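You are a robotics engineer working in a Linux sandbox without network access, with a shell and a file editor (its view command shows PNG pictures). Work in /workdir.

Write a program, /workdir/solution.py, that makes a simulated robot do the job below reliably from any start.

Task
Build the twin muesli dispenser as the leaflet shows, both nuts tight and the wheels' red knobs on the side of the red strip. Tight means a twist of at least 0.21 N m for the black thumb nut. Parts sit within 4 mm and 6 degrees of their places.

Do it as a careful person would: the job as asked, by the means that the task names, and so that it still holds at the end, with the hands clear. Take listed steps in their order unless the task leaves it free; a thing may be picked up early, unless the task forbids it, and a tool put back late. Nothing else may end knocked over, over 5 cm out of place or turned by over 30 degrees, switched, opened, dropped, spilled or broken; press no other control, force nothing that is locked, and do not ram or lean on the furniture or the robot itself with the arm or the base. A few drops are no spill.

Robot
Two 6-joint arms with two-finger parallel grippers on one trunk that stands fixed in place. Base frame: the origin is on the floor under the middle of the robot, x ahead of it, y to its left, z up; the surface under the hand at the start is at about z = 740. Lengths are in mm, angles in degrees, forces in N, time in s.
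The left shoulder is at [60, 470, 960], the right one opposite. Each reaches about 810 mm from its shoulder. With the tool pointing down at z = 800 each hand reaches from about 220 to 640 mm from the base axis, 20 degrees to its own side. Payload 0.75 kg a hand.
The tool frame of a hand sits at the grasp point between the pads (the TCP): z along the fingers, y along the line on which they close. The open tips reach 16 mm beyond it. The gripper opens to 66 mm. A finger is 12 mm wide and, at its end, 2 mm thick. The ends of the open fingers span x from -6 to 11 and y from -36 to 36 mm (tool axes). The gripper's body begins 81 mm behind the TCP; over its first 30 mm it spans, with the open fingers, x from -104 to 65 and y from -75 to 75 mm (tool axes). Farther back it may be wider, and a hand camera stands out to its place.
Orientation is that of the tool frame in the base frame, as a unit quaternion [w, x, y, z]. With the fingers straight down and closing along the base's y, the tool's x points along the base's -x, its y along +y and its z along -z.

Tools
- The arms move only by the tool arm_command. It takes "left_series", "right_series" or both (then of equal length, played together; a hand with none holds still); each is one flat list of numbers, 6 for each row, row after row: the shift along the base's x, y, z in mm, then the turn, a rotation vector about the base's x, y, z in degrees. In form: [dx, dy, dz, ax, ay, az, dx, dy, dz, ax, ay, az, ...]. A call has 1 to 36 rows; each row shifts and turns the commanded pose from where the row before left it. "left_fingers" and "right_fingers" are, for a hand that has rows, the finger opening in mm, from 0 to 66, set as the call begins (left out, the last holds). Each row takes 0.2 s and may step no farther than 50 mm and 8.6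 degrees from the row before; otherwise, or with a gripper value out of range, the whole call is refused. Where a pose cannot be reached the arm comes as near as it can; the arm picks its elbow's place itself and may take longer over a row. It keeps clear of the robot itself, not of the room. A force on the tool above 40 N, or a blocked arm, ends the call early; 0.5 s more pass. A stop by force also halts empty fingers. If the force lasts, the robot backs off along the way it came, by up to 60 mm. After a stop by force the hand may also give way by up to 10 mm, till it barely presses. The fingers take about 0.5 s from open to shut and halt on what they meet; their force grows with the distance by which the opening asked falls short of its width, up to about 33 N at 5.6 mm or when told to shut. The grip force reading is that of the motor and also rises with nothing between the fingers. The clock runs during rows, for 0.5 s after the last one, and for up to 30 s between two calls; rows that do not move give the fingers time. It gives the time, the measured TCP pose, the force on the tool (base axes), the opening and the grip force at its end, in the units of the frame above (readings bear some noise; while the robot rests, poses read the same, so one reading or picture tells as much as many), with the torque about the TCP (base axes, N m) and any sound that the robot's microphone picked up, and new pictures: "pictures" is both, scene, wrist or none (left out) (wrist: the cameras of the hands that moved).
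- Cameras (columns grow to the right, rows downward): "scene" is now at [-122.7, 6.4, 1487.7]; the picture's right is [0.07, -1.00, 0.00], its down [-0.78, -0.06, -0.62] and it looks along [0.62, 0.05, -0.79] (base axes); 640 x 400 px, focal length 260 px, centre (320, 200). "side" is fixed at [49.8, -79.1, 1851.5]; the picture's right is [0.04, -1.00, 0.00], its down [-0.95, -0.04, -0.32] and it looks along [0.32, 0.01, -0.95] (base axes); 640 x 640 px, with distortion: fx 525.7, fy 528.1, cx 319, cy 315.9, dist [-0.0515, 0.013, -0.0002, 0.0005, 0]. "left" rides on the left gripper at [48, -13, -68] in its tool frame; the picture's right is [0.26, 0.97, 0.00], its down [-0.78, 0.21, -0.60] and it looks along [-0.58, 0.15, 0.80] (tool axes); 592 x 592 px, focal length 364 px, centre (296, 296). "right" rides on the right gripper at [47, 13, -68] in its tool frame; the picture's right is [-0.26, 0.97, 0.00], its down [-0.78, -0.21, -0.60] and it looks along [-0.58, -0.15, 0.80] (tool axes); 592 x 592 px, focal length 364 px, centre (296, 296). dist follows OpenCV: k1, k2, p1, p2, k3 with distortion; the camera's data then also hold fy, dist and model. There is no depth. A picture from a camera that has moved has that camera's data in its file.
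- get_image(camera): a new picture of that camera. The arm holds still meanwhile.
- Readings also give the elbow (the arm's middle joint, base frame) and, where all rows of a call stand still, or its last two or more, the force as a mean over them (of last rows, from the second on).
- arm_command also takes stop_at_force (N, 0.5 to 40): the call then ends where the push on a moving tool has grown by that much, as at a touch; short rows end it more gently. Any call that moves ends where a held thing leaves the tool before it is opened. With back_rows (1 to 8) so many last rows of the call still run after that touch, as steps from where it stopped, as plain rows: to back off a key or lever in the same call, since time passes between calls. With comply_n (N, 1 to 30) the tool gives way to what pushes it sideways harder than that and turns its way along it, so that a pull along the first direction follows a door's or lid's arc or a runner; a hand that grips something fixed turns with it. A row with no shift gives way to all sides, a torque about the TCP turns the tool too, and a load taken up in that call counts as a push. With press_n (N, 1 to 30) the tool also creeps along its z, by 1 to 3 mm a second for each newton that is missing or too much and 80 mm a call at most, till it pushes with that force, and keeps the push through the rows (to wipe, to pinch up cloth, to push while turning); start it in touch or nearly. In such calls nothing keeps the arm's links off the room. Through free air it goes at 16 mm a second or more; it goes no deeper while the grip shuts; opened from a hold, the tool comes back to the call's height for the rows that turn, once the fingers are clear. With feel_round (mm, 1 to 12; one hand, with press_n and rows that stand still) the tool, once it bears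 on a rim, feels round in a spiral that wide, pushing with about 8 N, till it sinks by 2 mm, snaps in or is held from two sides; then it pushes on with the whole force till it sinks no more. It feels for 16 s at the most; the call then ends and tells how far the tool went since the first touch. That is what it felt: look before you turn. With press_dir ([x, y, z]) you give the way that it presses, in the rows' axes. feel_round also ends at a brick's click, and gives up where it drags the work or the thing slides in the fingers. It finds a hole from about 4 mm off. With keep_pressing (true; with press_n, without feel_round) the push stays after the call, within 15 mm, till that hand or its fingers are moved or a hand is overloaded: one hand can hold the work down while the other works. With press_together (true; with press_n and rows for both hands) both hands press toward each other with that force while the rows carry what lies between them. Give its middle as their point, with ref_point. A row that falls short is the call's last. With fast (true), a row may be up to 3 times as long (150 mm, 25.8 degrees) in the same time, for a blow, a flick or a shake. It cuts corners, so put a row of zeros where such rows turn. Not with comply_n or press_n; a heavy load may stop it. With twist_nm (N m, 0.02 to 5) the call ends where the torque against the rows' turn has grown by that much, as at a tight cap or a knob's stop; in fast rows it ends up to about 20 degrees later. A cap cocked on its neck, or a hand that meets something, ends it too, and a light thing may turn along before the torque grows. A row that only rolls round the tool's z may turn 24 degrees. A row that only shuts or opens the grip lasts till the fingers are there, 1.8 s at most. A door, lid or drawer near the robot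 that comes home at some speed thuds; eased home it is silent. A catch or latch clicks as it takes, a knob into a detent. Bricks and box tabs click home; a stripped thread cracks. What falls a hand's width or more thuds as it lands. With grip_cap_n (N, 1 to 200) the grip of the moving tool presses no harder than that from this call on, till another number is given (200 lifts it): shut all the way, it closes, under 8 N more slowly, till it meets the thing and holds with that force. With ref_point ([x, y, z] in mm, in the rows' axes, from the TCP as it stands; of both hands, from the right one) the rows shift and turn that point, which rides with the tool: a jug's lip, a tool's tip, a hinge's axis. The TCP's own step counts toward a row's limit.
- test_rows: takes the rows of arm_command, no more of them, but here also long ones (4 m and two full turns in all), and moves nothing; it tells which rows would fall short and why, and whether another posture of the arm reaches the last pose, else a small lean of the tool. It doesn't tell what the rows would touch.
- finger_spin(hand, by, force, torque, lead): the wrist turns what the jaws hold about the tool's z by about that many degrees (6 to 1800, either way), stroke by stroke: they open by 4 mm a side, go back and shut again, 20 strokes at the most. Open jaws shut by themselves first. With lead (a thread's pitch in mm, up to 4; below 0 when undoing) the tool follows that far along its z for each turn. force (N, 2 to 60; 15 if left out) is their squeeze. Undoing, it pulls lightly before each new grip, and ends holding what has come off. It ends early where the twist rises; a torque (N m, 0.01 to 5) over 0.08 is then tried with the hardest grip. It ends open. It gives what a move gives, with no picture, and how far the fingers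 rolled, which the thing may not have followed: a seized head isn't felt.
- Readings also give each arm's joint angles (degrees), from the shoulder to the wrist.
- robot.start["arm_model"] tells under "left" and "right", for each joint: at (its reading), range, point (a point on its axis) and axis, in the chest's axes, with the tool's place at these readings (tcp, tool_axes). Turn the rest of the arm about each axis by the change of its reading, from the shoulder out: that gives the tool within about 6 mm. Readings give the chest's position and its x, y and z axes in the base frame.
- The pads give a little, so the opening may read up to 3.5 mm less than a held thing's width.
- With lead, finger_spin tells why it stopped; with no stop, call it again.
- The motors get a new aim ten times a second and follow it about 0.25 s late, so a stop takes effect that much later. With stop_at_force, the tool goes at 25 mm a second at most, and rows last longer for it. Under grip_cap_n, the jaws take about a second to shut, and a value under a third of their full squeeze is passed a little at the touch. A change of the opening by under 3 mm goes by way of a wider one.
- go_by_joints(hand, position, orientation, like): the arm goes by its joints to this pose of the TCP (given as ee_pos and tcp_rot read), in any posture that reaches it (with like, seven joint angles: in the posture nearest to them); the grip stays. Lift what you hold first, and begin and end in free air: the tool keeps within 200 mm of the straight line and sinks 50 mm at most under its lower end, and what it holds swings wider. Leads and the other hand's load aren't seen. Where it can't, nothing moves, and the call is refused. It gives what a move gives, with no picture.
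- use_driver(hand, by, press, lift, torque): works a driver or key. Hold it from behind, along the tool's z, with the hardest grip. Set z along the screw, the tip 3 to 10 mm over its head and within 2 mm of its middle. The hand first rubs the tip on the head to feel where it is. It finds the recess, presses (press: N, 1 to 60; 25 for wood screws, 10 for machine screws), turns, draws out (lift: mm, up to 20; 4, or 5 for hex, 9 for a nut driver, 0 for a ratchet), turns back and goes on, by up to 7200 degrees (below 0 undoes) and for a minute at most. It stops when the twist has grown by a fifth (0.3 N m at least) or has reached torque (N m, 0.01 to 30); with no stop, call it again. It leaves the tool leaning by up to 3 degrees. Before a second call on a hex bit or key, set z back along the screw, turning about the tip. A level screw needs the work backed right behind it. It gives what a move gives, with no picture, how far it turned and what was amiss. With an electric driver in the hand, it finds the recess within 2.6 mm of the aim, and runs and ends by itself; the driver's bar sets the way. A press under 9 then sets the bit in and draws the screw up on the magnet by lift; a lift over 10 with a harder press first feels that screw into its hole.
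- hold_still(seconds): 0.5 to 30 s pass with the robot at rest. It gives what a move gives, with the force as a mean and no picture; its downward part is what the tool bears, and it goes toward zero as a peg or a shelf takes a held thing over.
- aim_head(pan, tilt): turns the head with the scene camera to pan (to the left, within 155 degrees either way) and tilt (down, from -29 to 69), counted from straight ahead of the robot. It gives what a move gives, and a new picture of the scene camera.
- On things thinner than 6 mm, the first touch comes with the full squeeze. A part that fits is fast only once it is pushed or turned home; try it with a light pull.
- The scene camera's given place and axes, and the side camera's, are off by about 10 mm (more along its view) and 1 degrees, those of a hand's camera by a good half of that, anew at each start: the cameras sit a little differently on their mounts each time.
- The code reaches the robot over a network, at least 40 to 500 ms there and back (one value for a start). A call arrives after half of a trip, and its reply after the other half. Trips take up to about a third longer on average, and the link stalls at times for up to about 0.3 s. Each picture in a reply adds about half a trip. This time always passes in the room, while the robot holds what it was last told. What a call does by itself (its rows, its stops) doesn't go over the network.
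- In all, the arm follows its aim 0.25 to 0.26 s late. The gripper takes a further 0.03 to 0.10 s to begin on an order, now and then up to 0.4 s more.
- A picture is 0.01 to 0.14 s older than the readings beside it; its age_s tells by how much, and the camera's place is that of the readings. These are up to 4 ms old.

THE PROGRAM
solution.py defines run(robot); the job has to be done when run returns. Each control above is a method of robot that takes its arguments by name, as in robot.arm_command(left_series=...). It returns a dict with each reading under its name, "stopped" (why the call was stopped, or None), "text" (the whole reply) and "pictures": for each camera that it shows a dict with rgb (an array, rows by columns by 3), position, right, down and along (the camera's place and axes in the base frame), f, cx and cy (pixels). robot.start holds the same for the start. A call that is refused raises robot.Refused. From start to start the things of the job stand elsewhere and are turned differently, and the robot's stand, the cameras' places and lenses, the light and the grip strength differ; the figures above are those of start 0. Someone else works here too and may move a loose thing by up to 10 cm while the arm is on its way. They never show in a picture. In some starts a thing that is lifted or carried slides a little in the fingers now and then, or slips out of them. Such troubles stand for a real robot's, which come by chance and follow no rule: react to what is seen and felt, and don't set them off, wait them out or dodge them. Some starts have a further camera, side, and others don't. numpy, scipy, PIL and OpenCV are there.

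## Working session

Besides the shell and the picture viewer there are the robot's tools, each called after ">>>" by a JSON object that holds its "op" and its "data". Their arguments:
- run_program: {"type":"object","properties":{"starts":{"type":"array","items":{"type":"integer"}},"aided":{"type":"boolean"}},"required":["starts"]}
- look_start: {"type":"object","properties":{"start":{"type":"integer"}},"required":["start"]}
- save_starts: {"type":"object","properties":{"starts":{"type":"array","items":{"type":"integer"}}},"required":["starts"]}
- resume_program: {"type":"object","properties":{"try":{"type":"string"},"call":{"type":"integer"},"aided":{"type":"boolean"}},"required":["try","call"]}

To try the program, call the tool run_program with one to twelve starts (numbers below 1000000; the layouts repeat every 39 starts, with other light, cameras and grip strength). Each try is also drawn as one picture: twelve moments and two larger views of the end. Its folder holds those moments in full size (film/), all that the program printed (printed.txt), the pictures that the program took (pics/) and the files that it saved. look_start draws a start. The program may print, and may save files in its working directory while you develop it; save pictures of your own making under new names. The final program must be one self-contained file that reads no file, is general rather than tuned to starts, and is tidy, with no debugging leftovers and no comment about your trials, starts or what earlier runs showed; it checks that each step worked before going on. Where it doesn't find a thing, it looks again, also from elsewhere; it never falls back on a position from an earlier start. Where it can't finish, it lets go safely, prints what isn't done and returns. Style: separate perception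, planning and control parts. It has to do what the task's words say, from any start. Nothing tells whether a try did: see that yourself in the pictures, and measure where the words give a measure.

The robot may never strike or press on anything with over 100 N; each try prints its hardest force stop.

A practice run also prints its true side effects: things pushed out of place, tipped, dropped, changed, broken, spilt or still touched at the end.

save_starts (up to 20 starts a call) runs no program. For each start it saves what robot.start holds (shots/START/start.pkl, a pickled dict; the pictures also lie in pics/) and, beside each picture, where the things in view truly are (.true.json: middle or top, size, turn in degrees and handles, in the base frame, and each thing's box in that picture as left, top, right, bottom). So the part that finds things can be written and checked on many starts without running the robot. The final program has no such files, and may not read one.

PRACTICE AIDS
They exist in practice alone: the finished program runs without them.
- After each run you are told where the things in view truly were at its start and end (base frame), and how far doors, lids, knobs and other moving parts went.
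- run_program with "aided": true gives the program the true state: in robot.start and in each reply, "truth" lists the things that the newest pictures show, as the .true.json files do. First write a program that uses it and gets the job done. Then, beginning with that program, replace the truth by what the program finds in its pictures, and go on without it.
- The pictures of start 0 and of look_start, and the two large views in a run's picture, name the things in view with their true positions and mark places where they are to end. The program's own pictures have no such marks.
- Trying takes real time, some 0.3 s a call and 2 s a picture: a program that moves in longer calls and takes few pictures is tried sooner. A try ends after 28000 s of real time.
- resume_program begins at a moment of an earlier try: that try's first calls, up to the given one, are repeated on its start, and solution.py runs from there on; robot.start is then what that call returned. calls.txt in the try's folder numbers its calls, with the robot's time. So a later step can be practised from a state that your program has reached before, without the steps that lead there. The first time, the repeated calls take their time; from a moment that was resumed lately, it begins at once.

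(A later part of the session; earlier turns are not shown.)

View /workdir/tmp/a.png

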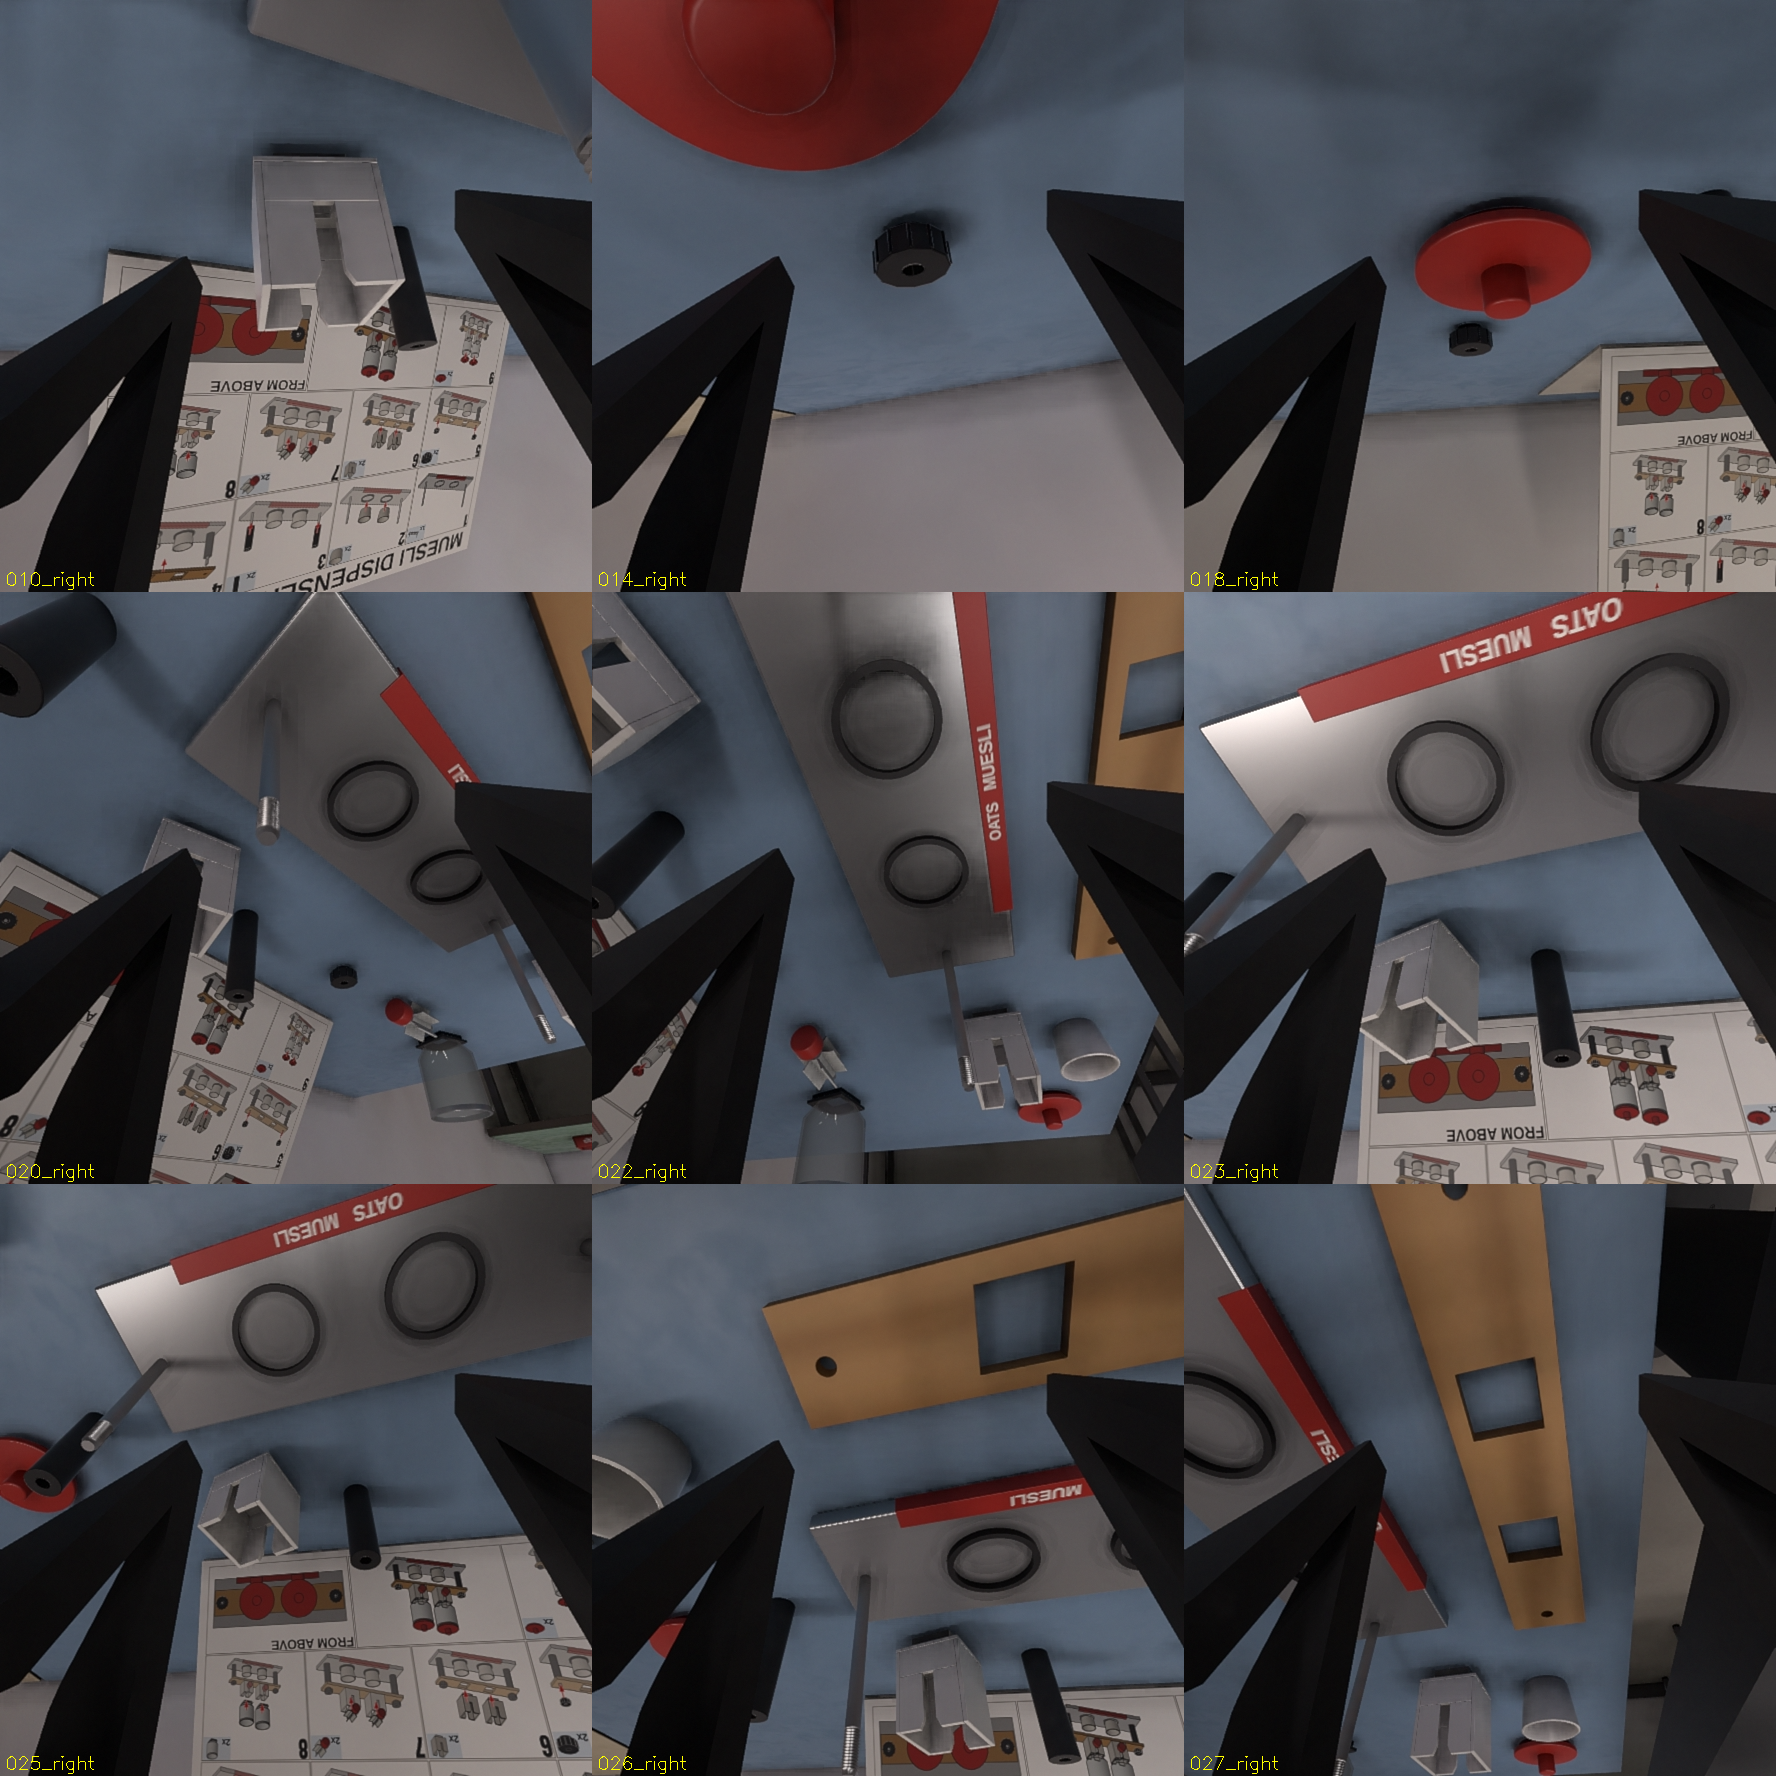

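View /workdir/tmp/b.png

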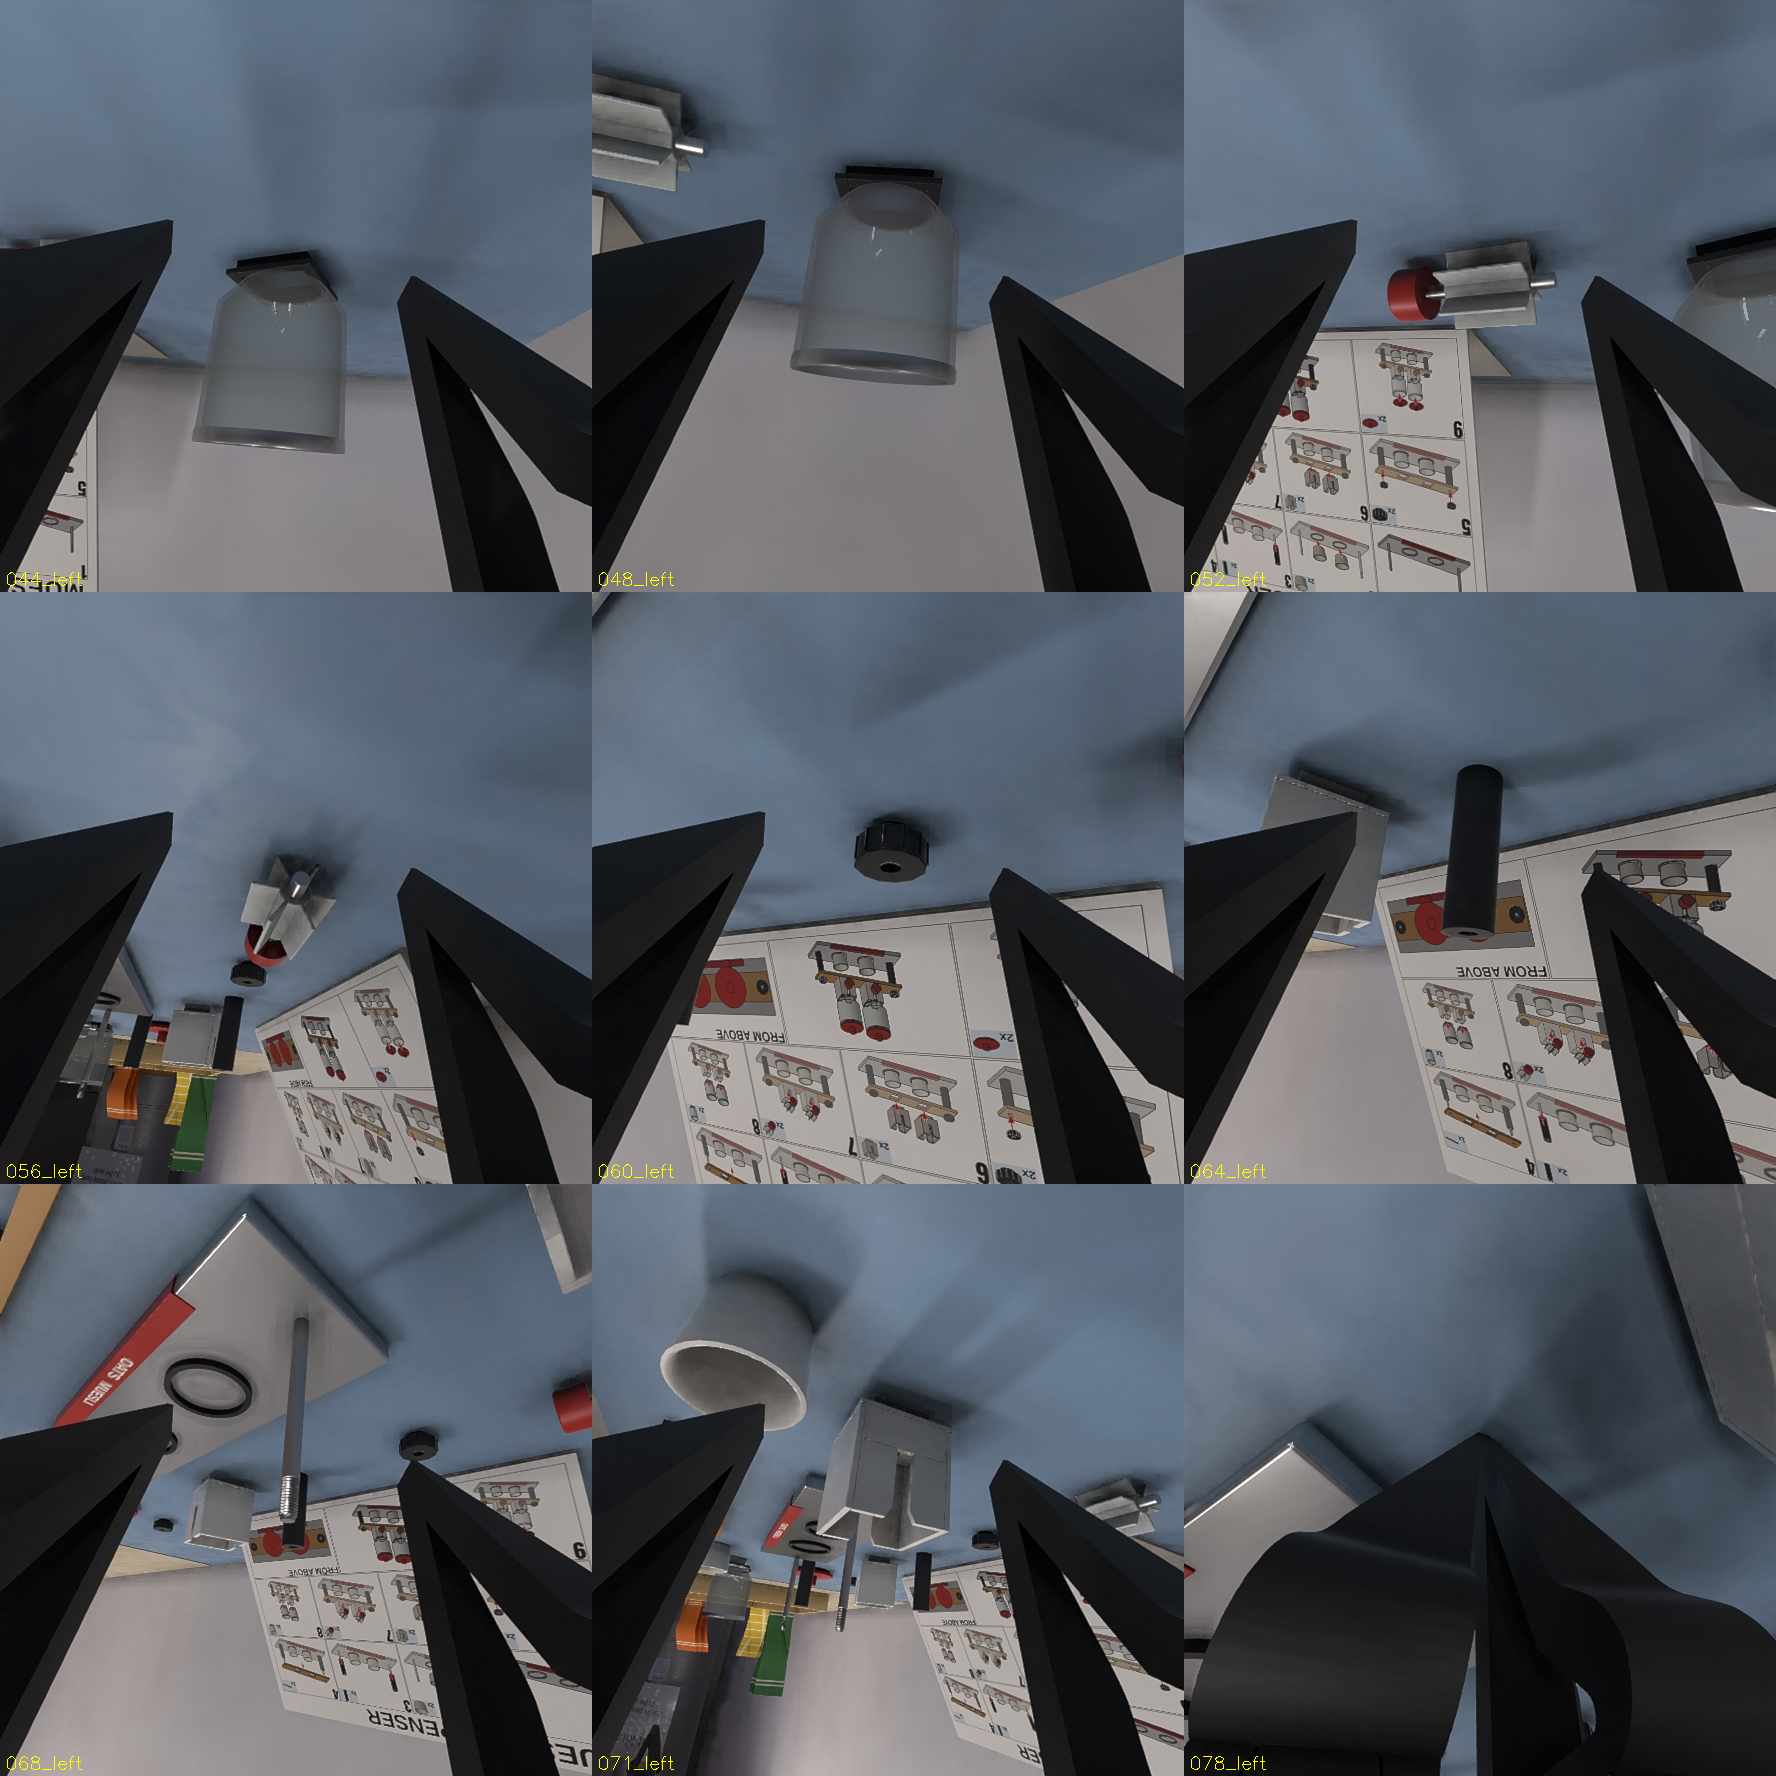

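View /workdir/tmp/c.png

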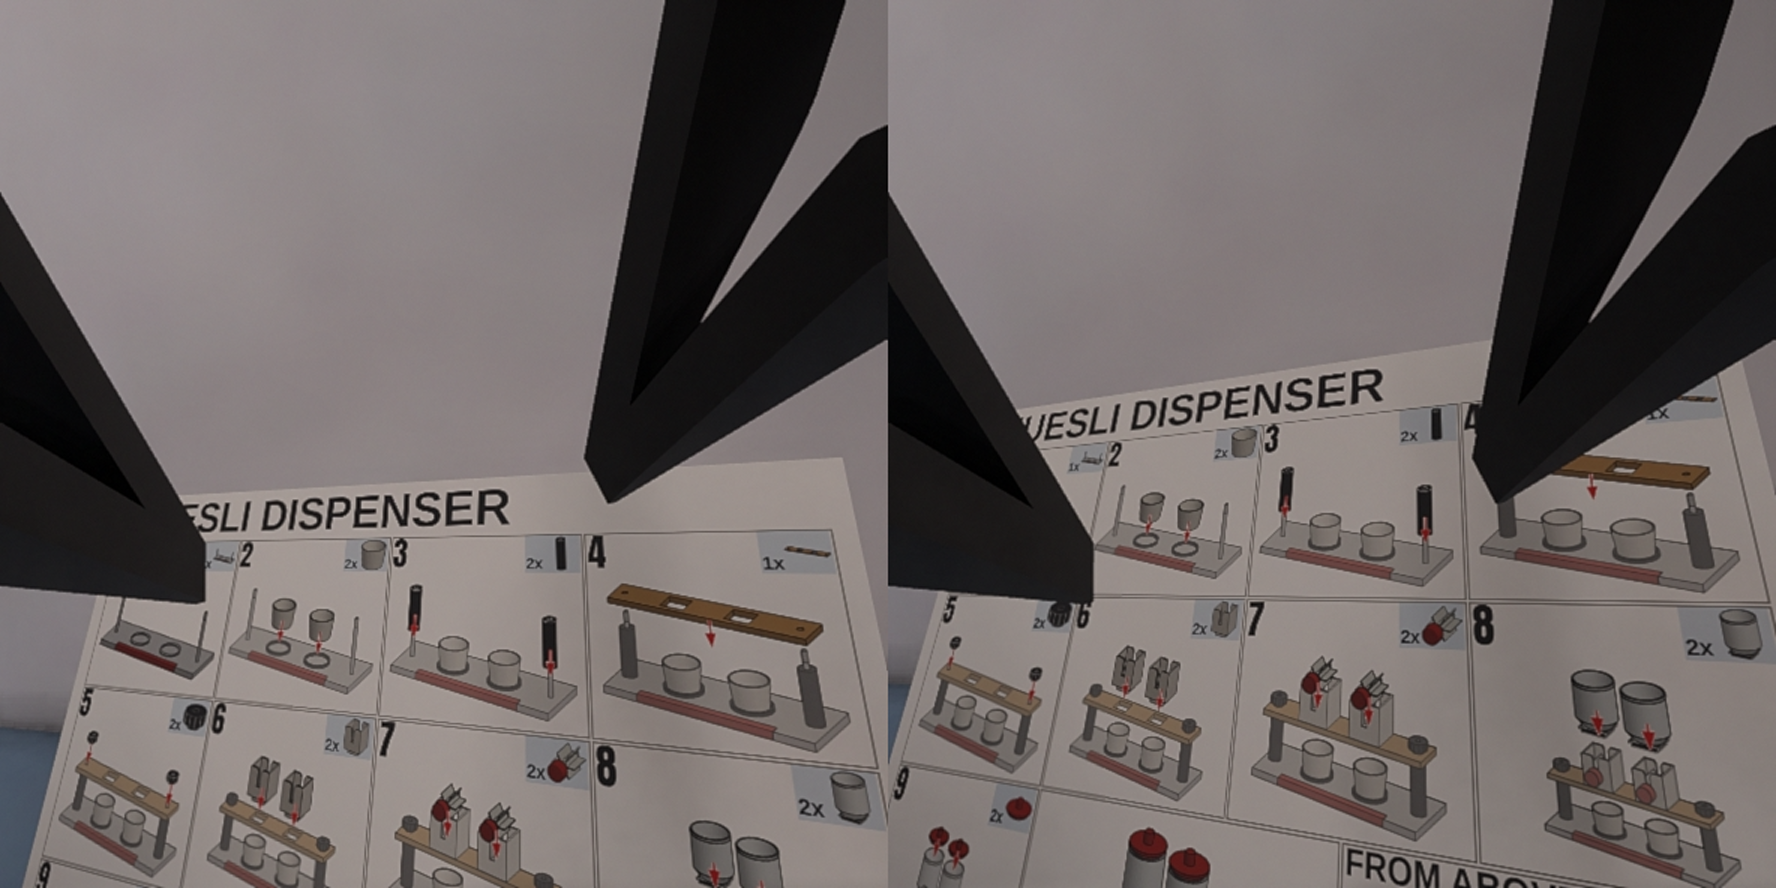

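```bash
mkdir -p /workdir/src /workdir/dev; cd /workdir; cat > src/10_geometry.py <<'E'
# ---------------------------------------------------------------------------
# Geometry: a pose is a 4 x 4 matrix, lengths are in mm and angles in degrees
# ---------------------------------------------------------------------------

def turn(vector):
    """The rotation matrix of a rotation vector."""
    return Rotation.from_rotvec(np.array(vector, float), degrees=True).as_matrix()


def turn_vector(matrix):
    return Rotation.from_matrix(matrix).as_rotvec(degrees=True)


def about(axis, angle):
    """The rotation about axis 0, 1 or 2."""
    c, s = math.cos(math.radians(angle)), math.sin(math.radians(angle))
    i, j = (axis + 1) % 3, (axis + 2) % 3
    matrix = np.eye(3)
    matrix[i, i], matrix[i, j], matrix[j, i], matrix[j, j] = c, -s, s, c
    return matrix


def pose(position=(0, 0, 0), rotation=None):
    matrix = np.eye(4)
    matrix[:3, 3] = position
    if rotation is not None:
        matrix[:3, :3] = rotation
    return matrix


def inverse(frame):
    return pose(-frame[:3, :3].T @ frame[:3, 3], frame[:3, :3].T)


def carry(frame, points):
    """Points given in a frame, as seen from outside it."""
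    return np.asarray(points, float) @ frame[:3, :3].T + frame[:3, 3]


def nudged(frame, step):
    """The frame shifted by step[:3] and turned about its own origin by step[3:]."""
    return pose(frame[:3, 3] + step[:3], turn(step[3:]) @ frame[:3, :3])


def step_between(start, end):
    return np.r_[end[:3, 3] - start[:3, 3], turn_vector(end[:3, :3] @ start[:3, :3].T)]


def shifted(frame, shift):
    return pose(frame[:3, 3] + shift, frame[:3, :3])


def unit(vectors):
    vectors = np.asarray(vectors, float)
    return vectors / np.maximum(np.linalg.norm(vectors, axis=-1, keepdims=True), 1e-9)


def heading(vector):
    return math.degrees(math.atan2(vector[1], vector[0]))


def lean(frame):
    """The angle between the frame's z axis and the vertical."""
    return math.degrees(math.acos(np.clip(frame[2, 2], -1, 1)))


def wrapped(angle, period=360.0):
    return (angle + period / 2) % period - period / 2


E
cat > src/00_head.py <<'E'
"""Builds the twin muesli dispenser with a two-armed robot."""

import math

import cv2
import numpy as np
from scipy.spatial import ConvexHull
from scipy.spatial.transform import Rotation

TABLE = 740.0


E
cat > src/20_shape.py <<'E'
# ---------------------------------------------------------------------------
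# Models of the things: convex solids, and the edges that a camera can see
# ---------------------------------------------------------------------------

MAT, WHITE, BLACK, RED, WOOD, STEEL, CLEAR, UNKNOWN = range(8)


class Shape:
    """A rigid thing. Its origin is the middle of its underside, with z up."""

    def __init__(self, spacing=2.5):
        self.spacing = spacing
        self.solids, self.materials, self.cones = [], [], []
        self.points, self.tangents = np.zeros((0, 3)), np.zeros((0, 3))

    def solid(self, corners, material):
        self.solids.append(np.array(corners, float))
        self.materials.append(material)

    def block(self, xs, ys, zs, material, frame=np.eye(4)):
        self.solid(carry(frame, list(itertools.product(xs, ys, zs))), material)

    def drum(self, radii, heights, material, bore=None, frame=np.eye(4), outline=True):
        """A cylinder or cone along z, hollow if the radii of a bore are given."""
        count = 16
        angles = np.linspace(0, 2 * np.pi, count + 1)

        def rim(radius, z):
            return carry(frame, np.c_[radius * np.cos(angles), radius * np.sin(angles), np.full(count + 1, z)])

        outer = [rim(r, z) for r, z in zip(radii, heights)]
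        if bore is None:
            self.solid(np.vstack(outer), material)
        else:
            inner = [rim(r / math.cos(np.pi / count), z) for r, z in zip(bore, heights)]
            for k in range(count):
                self.solid(np.vstack([ring[k:k + 2] for ring in outer + inner]), material)
        if outline:
            self.cones.append((frame, radii, heights))

    def path(self, corners, closed=False, frame=np.eye(4)):
        corners = carry(frame, corners)
        if closed:
            corners = np.vstack([corners, corners[:1]])
        for a, b in zip(corners, corners[1:]):
            count = max(1, int(np.linalg.norm(b - a) / self.spacing))
            shares = (np.arange(count)[:, None] + 0.5) / count
            self._add(a + shares * (b - a), np.tile(unit(b - a), (count, 1)))

    def rectangle(self, xs, ys, z):
        self.path([(xs[0], ys[0], z), (xs[1], ys[0], z), (xs[1], ys[1], z), (xs[0], ys[1], z)], closed=True)

    def uprights(self, xs, ys, zs):
        for x, y in itertools.product(xs, ys):
            self.path([(x, y, zs[0]), (x, y, zs[1])])

    def circle(self, radius, z, frame=np.eye(4)):
        count = max(14, int(2 * np.pi * radius / self.spacing))
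        a = np.arange(count) * 2 * np.pi / count
        self._add(carry(frame, np.c_[radius * np.cos(a), radius * np.sin(a), np.full(count, z)]),
                  np.c_[-np.sin(a), np.cos(a), np.zeros(count)] @ frame[:3, :3].T)

    def _add(self, points, tangents):
        self.points = np.vstack([self.points, points])
        self.tangents = np.vstack([self.tangents, tangents])

    def finish(self):
        faces = [np.unique(ConvexHull(s).equations.round(5), axis=0) for s in self.solids]
        self.planes = np.vstack(faces)
        self.first_plane = np.cumsum([0] + [len(f) for f in faces[:-1]])
        self.materials = np.array(self.materials)
        self.corners = np.vstack(self.solids)
        self.hull = self.corners[ConvexHull(self.corners).vertices]
        self.middle = (self.corners.min(0) + self.corners.max(0)) / 2
        self.radius = np.linalg.norm(self.corners - self.middle, axis=1).max()
        return self

    def edges(self, eye):
        """Points and tangents of the fixed edges, and of the round sides' outlines as seen from the eye."""
        points, tangents = [self.points], [self.tangents]
        for frame, (r0, r1), (z0, z1) in self.cones:
            x, y, z = carry(inverse(frame), eye)
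            share = (r0 + (r1 - r0) * (z - z0) / (z1 - z0)) / max(math.hypot(x, y), 1e-6)
            if abs(share) > 0.95:
                continue
            count = max(1, int((z1 - z0) / self.spacing))
            for angle in math.atan2(y, x) + math.acos(share) * np.array([-1, 1]):
                c, s = math.cos(angle), math.sin(angle)
                a, b = carry(frame, [(r0 * c, r0 * s, z0), (r1 * c, r1 * s, z1)])
                points.append(a + (np.arange(count)[:, None] + 0.5) / count * (b - a))
                tangents.append(np.tile(unit(b - a), (count, 1)))
        return np.vstack(points), np.vstack(tangents)

    def cast(self, eye, rays, margin=0.0, see_through=True):
        """Distance and material of the first solid along each unit ray, the solids grown by the margin."""
        depth, material = np.full(len(rays), np.inf), np.full(len(rays), UNKNOWN)
        towards = self.middle - eye
        near = np.nonzero(towards @ towards - (rays @ towards) ** 2 < (self.radius + abs(margin) + 1) ** 2)[0]
        if len(near) == 0:
            return depth, material
        gaps = (margin - self.planes[:, 3] - self.planes[:, :3] @ eye).astype(np.float32)[:, None]
        slopes = (self.planes[:, :3] @ rays[near].T).astype(np.float32)
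        slopes[np.abs(slopes) < 1e-7] = 1e-7
        crossing = gaps / slopes
        enter = np.maximum.reduceat(np.where(slopes < 0, crossing, 0), self.first_plane)
        leave = np.minimum.reduceat(np.where(slopes > 0, crossing, np.inf), self.first_plane)
        enter[enter >= leave] = np.inf
        if see_through:
            enter[self.materials == CLEAR] = np.inf
        first = enter.argmin(0)
        depth[near] = enter[first, np.arange(len(near))]
        material[near] = np.where(np.isfinite(depth[near]), self.materials[first], UNKNOWN)
        return depth, material

    def clearance(self, points):
        """A lower bound of each point's distance from the solids; below zero inside them."""
        heights = self.planes[:, :3] @ points.T + self.planes[:, 3:]
        return np.maximum.reduceat(heights, self.first_plane).min(0)


E
sed -i 's/^import math/import itertools\nimport math/' src/00_head.py
cat > dev/parts_param.py <<'E'
# parametric parts, for measuring
P0=dict(b_h=12,b_l=155,b_w=55,b_rod=135,b_rr=4,b_top=122,b_ring=46,b_ri=25,b_ro=29,b_rh=4,b_sl=100,b_sw=14,b_y=0.5,b_ringy=0,b_rody=0,b_sh=0.5,
 y_l=153,y_w=29,y_h=10,y_rod=135,y_rr=5.5,y_sq=46,y_s=21,y_s2=21,
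 c_r0=23.5,c_r1=28,c_h=42,c_w=2,c_f=2.5,
 p_r=12,p_b=5,p_h=80,
 n_r=14.5,n_z=3,n_h=17,n_b=4,n_r0=9,
 k_s=28,k_i=25,k_z=12,k_h=74,k_sp=20,k_sl=4.5,k_sz=38,k_lw=9.5,k_lz=66,k_f=15,k_hole=17,
 w_a=3.5,w_z=18.2,w_k=16,w_k0=-44,w_k1=-24,w_p=21,w_p0=-10,w_p1=34,w_e=44,
 h_sp=24,h_z=8,h_fl=29,h_fz=11,h_r0=27,h_cz=28,h_r=39,h_rr=41,h_rz=101,h_h=108,h_ri=38,h_in=21,
 l_p=36,l_z=8,l_r=42,l_t=12,l_k=10,l_h=32)
def make(P):
    globals().update(P); S={}
    pm=lambda a:(-a,a)
    s=Shape(4.0); F=pose((0,b_y,0))
    ys=(b_y-b_w,b_y+b_w)
    s.block(pm(b_l),ys,(0,b_h),STEEL); s.rectangle(pm(b_l),ys,b_h); s.rectangle(pm(b_l),ys,0.3)
    st=(-55.5,-55.5+b_sw)
    s.block(pm(b_sl),st,(0,b_h+b_sh),RED); s.rectangle(pm(b_sl),st,b_h+b_sh)
    for g in (-1,1):
        f=pose((g*b_rod,b_y+b_rody,0)); s.drum((b_rr,b_rr),(b_h,b_top),STEEL,frame=f); s.circle(b_rr,b_top,f)
        f=pose((g*b_ring,b_y+b_ringy,0)); s.drum((b_ro,b_ro),(b_h,b_h+b_rh),BLACK,bore=(b_ri,b_ri),frame=f,outline=False)
        for r in (b_ri,b_ro):
            for z in (b_h,b_h+b_rh): s.circle(r,z,f)
    S['base']=s.finish()
    s=Shape(3.5)
    for ys in ((-y_w,-y_s2),(y_s2,y_w)): s.block(pm(y_l),ys,(0,y_h),WOOD)
    for xs in ((-y_l,-y_sq-y_s),pm(y_sq-y_s),(y_sq+y_s,y_l)): s.block(xs,pm(y_w),(0,y_h),WOOD)
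    for z in (0,y_h):
        s.rectangle(pm(y_l),pm(y_w),z)
        for g in (-1,1): s.rectangle((g*y_sq-y_s,g*y_sq+y_s),pm(y_s2),z)
    for g in (-1,1): s.circle(y_rr,y_h,pose((g*y_rod,0,0)))
    S['yoke']=s.finish()
    s=Shape(); s.drum((c_r0,c_r1),(0,c_h),WHITE,bore=(c_r0-c_w,c_r1-c_w)); s.drum((c_r0-1,c_r0-1),(0,c_f),WHITE,outline=False)
    s.circle(c_r0,0);s.circle(c_r1,c_h);s.circle(c_r1-c_w,c_h);S['cup']=s.finish()
    s=Shape(); s.drum((p_r,p_r),(0,p_h),BLACK); s.circle(p_r,0);s.circle(p_r,p_h);s.circle(p_b,p_h);S['pillar']=s.finish()
    s=Shape(2); s.drum((n_r,n_r),(n_z,n_h),BLACK);s.drum((n_r0,n_r0),(0,n_z),BLACK,outline=False); s.circle(n_r,n_z);s.circle(n_r,n_h);s.circle(n_b,n_h);S['nut']=s.finish()
    s=Shape()
    for g in (-1,1):
        s.block((g*k_i,g*k_s),pm(k_s),(k_z,k_h),WHITE)
        s.block(pm(k_s),(g*k_i,g*k_s),(k_z,k_sz),WHITE)
        s.block((g*k_hole,g*k_s),pm(k_s),(k_z,k_f),WHITE); s.block(pm(k_s),(g*k_hole,g*k_s),(k_z,k_f),WHITE)
        s.block((g*k_hole,g*k_sp),pm(k_sp),(0,k_z),BLACK); s.block(pm(k_sp),(g*k_hole,g*k_sp),(0,k_z),BLACK)
        for h in (-1,1):
            s.solid([(h*x,g*y,z) for y in (k_i,k_s) for x,z in [(k_s,k_sz),(k_sl,k_sz),(k_sl,k_lz),(k_lw,k_h),(k_s,k_h)]],WHITE)
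        for w in (k_i,k_s):
            s.path([(g*w,-w,k_h),(g*w,w,k_h)])
            s.path([(x,g*w,z) for x,z in [(-w,k_h),(-k_lw,k_h),(-k_sl,k_lz),(-k_sl,k_sz),(k_sl,k_sz),(k_sl,k_lz),(k_lw,k_h),(w,k_h)]])
    s.uprights(pm(k_s),pm(k_s),(k_z,k_h)); s.rectangle(pm(k_s),pm(k_s),k_z); s.rectangle(pm(k_hole),pm(k_hole),k_f); s.rectangle(pm(k_sp),pm(k_sp),0)
    S['chamber']=s.finish()
    s=Shape(); f=pose((0,0,w_z),about(0,-90))
    s.drum((w_k,w_k),(w_k0,w_k1),RED,frame=f); s.circle(w_k,w_k0,f); s.circle(w_k,w_k1,f)
    s.drum((w_a,w_a),(w_k1,w_e),STEEL,frame=f); s.circle(w_a,w_e,f); s.drum((7,7),(w_p0,w_p1),WHITE,frame=f,outline=False)
    for a in range(0,360,60):
        g=f@pose(rotation=about(2,a)); s.block((0,w_p),(-1,1),(w_p0,w_p1),WHITE,g); s.path([(7,0,w_p0),(w_p,0,w_p0),(w_p,0,w_p1),(7,0,w_p1)],frame=g)
    S['wheel']=s.finish()
    s=Shape(3)
    for g in (-1,1):
        s.block((g*h_in,g*h_sp),pm(h_sp),(0,h_z),BLACK); s.block(pm(h_sp),(g*h_in,g*h_sp),(0,h_z),BLACK)
        s.block((g*h_in,g*h_fl),pm(h_fl),(h_z,h_fz),BLACK); s.block(pm(h_fl),(g*h_in,g*h_fl),(h_z,h_fz),BLACK)
    s.rectangle(pm(h_sp),pm(h_sp),0); s.rectangle(pm(h_fl),pm(h_fl),h_z); s.rectangle(pm(h_fl),pm(h_fl),h_fz); s.rectangle(pm(h_in),pm(h_in),0);s.rectangle(pm(h_in),pm(h_in),h_fz)
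    s.drum((h_r0,h_r),(h_fz,h_cz),CLEAR,bore=(h_r0-2,h_r-2)); s.drum((h_r,h_r),(h_cz,h_h),CLEAR,bore=(h_r-2,h_r-2))
    s.circle(h_rr,h_h); s.circle(h_ri,h_h); s.circle(h_rr,h_rz)
    S['hopper']=s.finish()
    s=Shape(3); s.drum((l_p,l_p),(0,l_z),BLACK,outline=False); s.drum((l_r,l_r),(l_z,l_t),RED,outline=False); s.drum((l_k,l_k),(l_t,l_h),RED)
    s.circle(l_p,0);s.circle(l_r,l_z);s.circle(l_r,l_t);s.circle(l_k,l_h);s.circle(l_k,l_t)
    S['lid']=s.finish()
    return S
E
```

```text
(no output)
```

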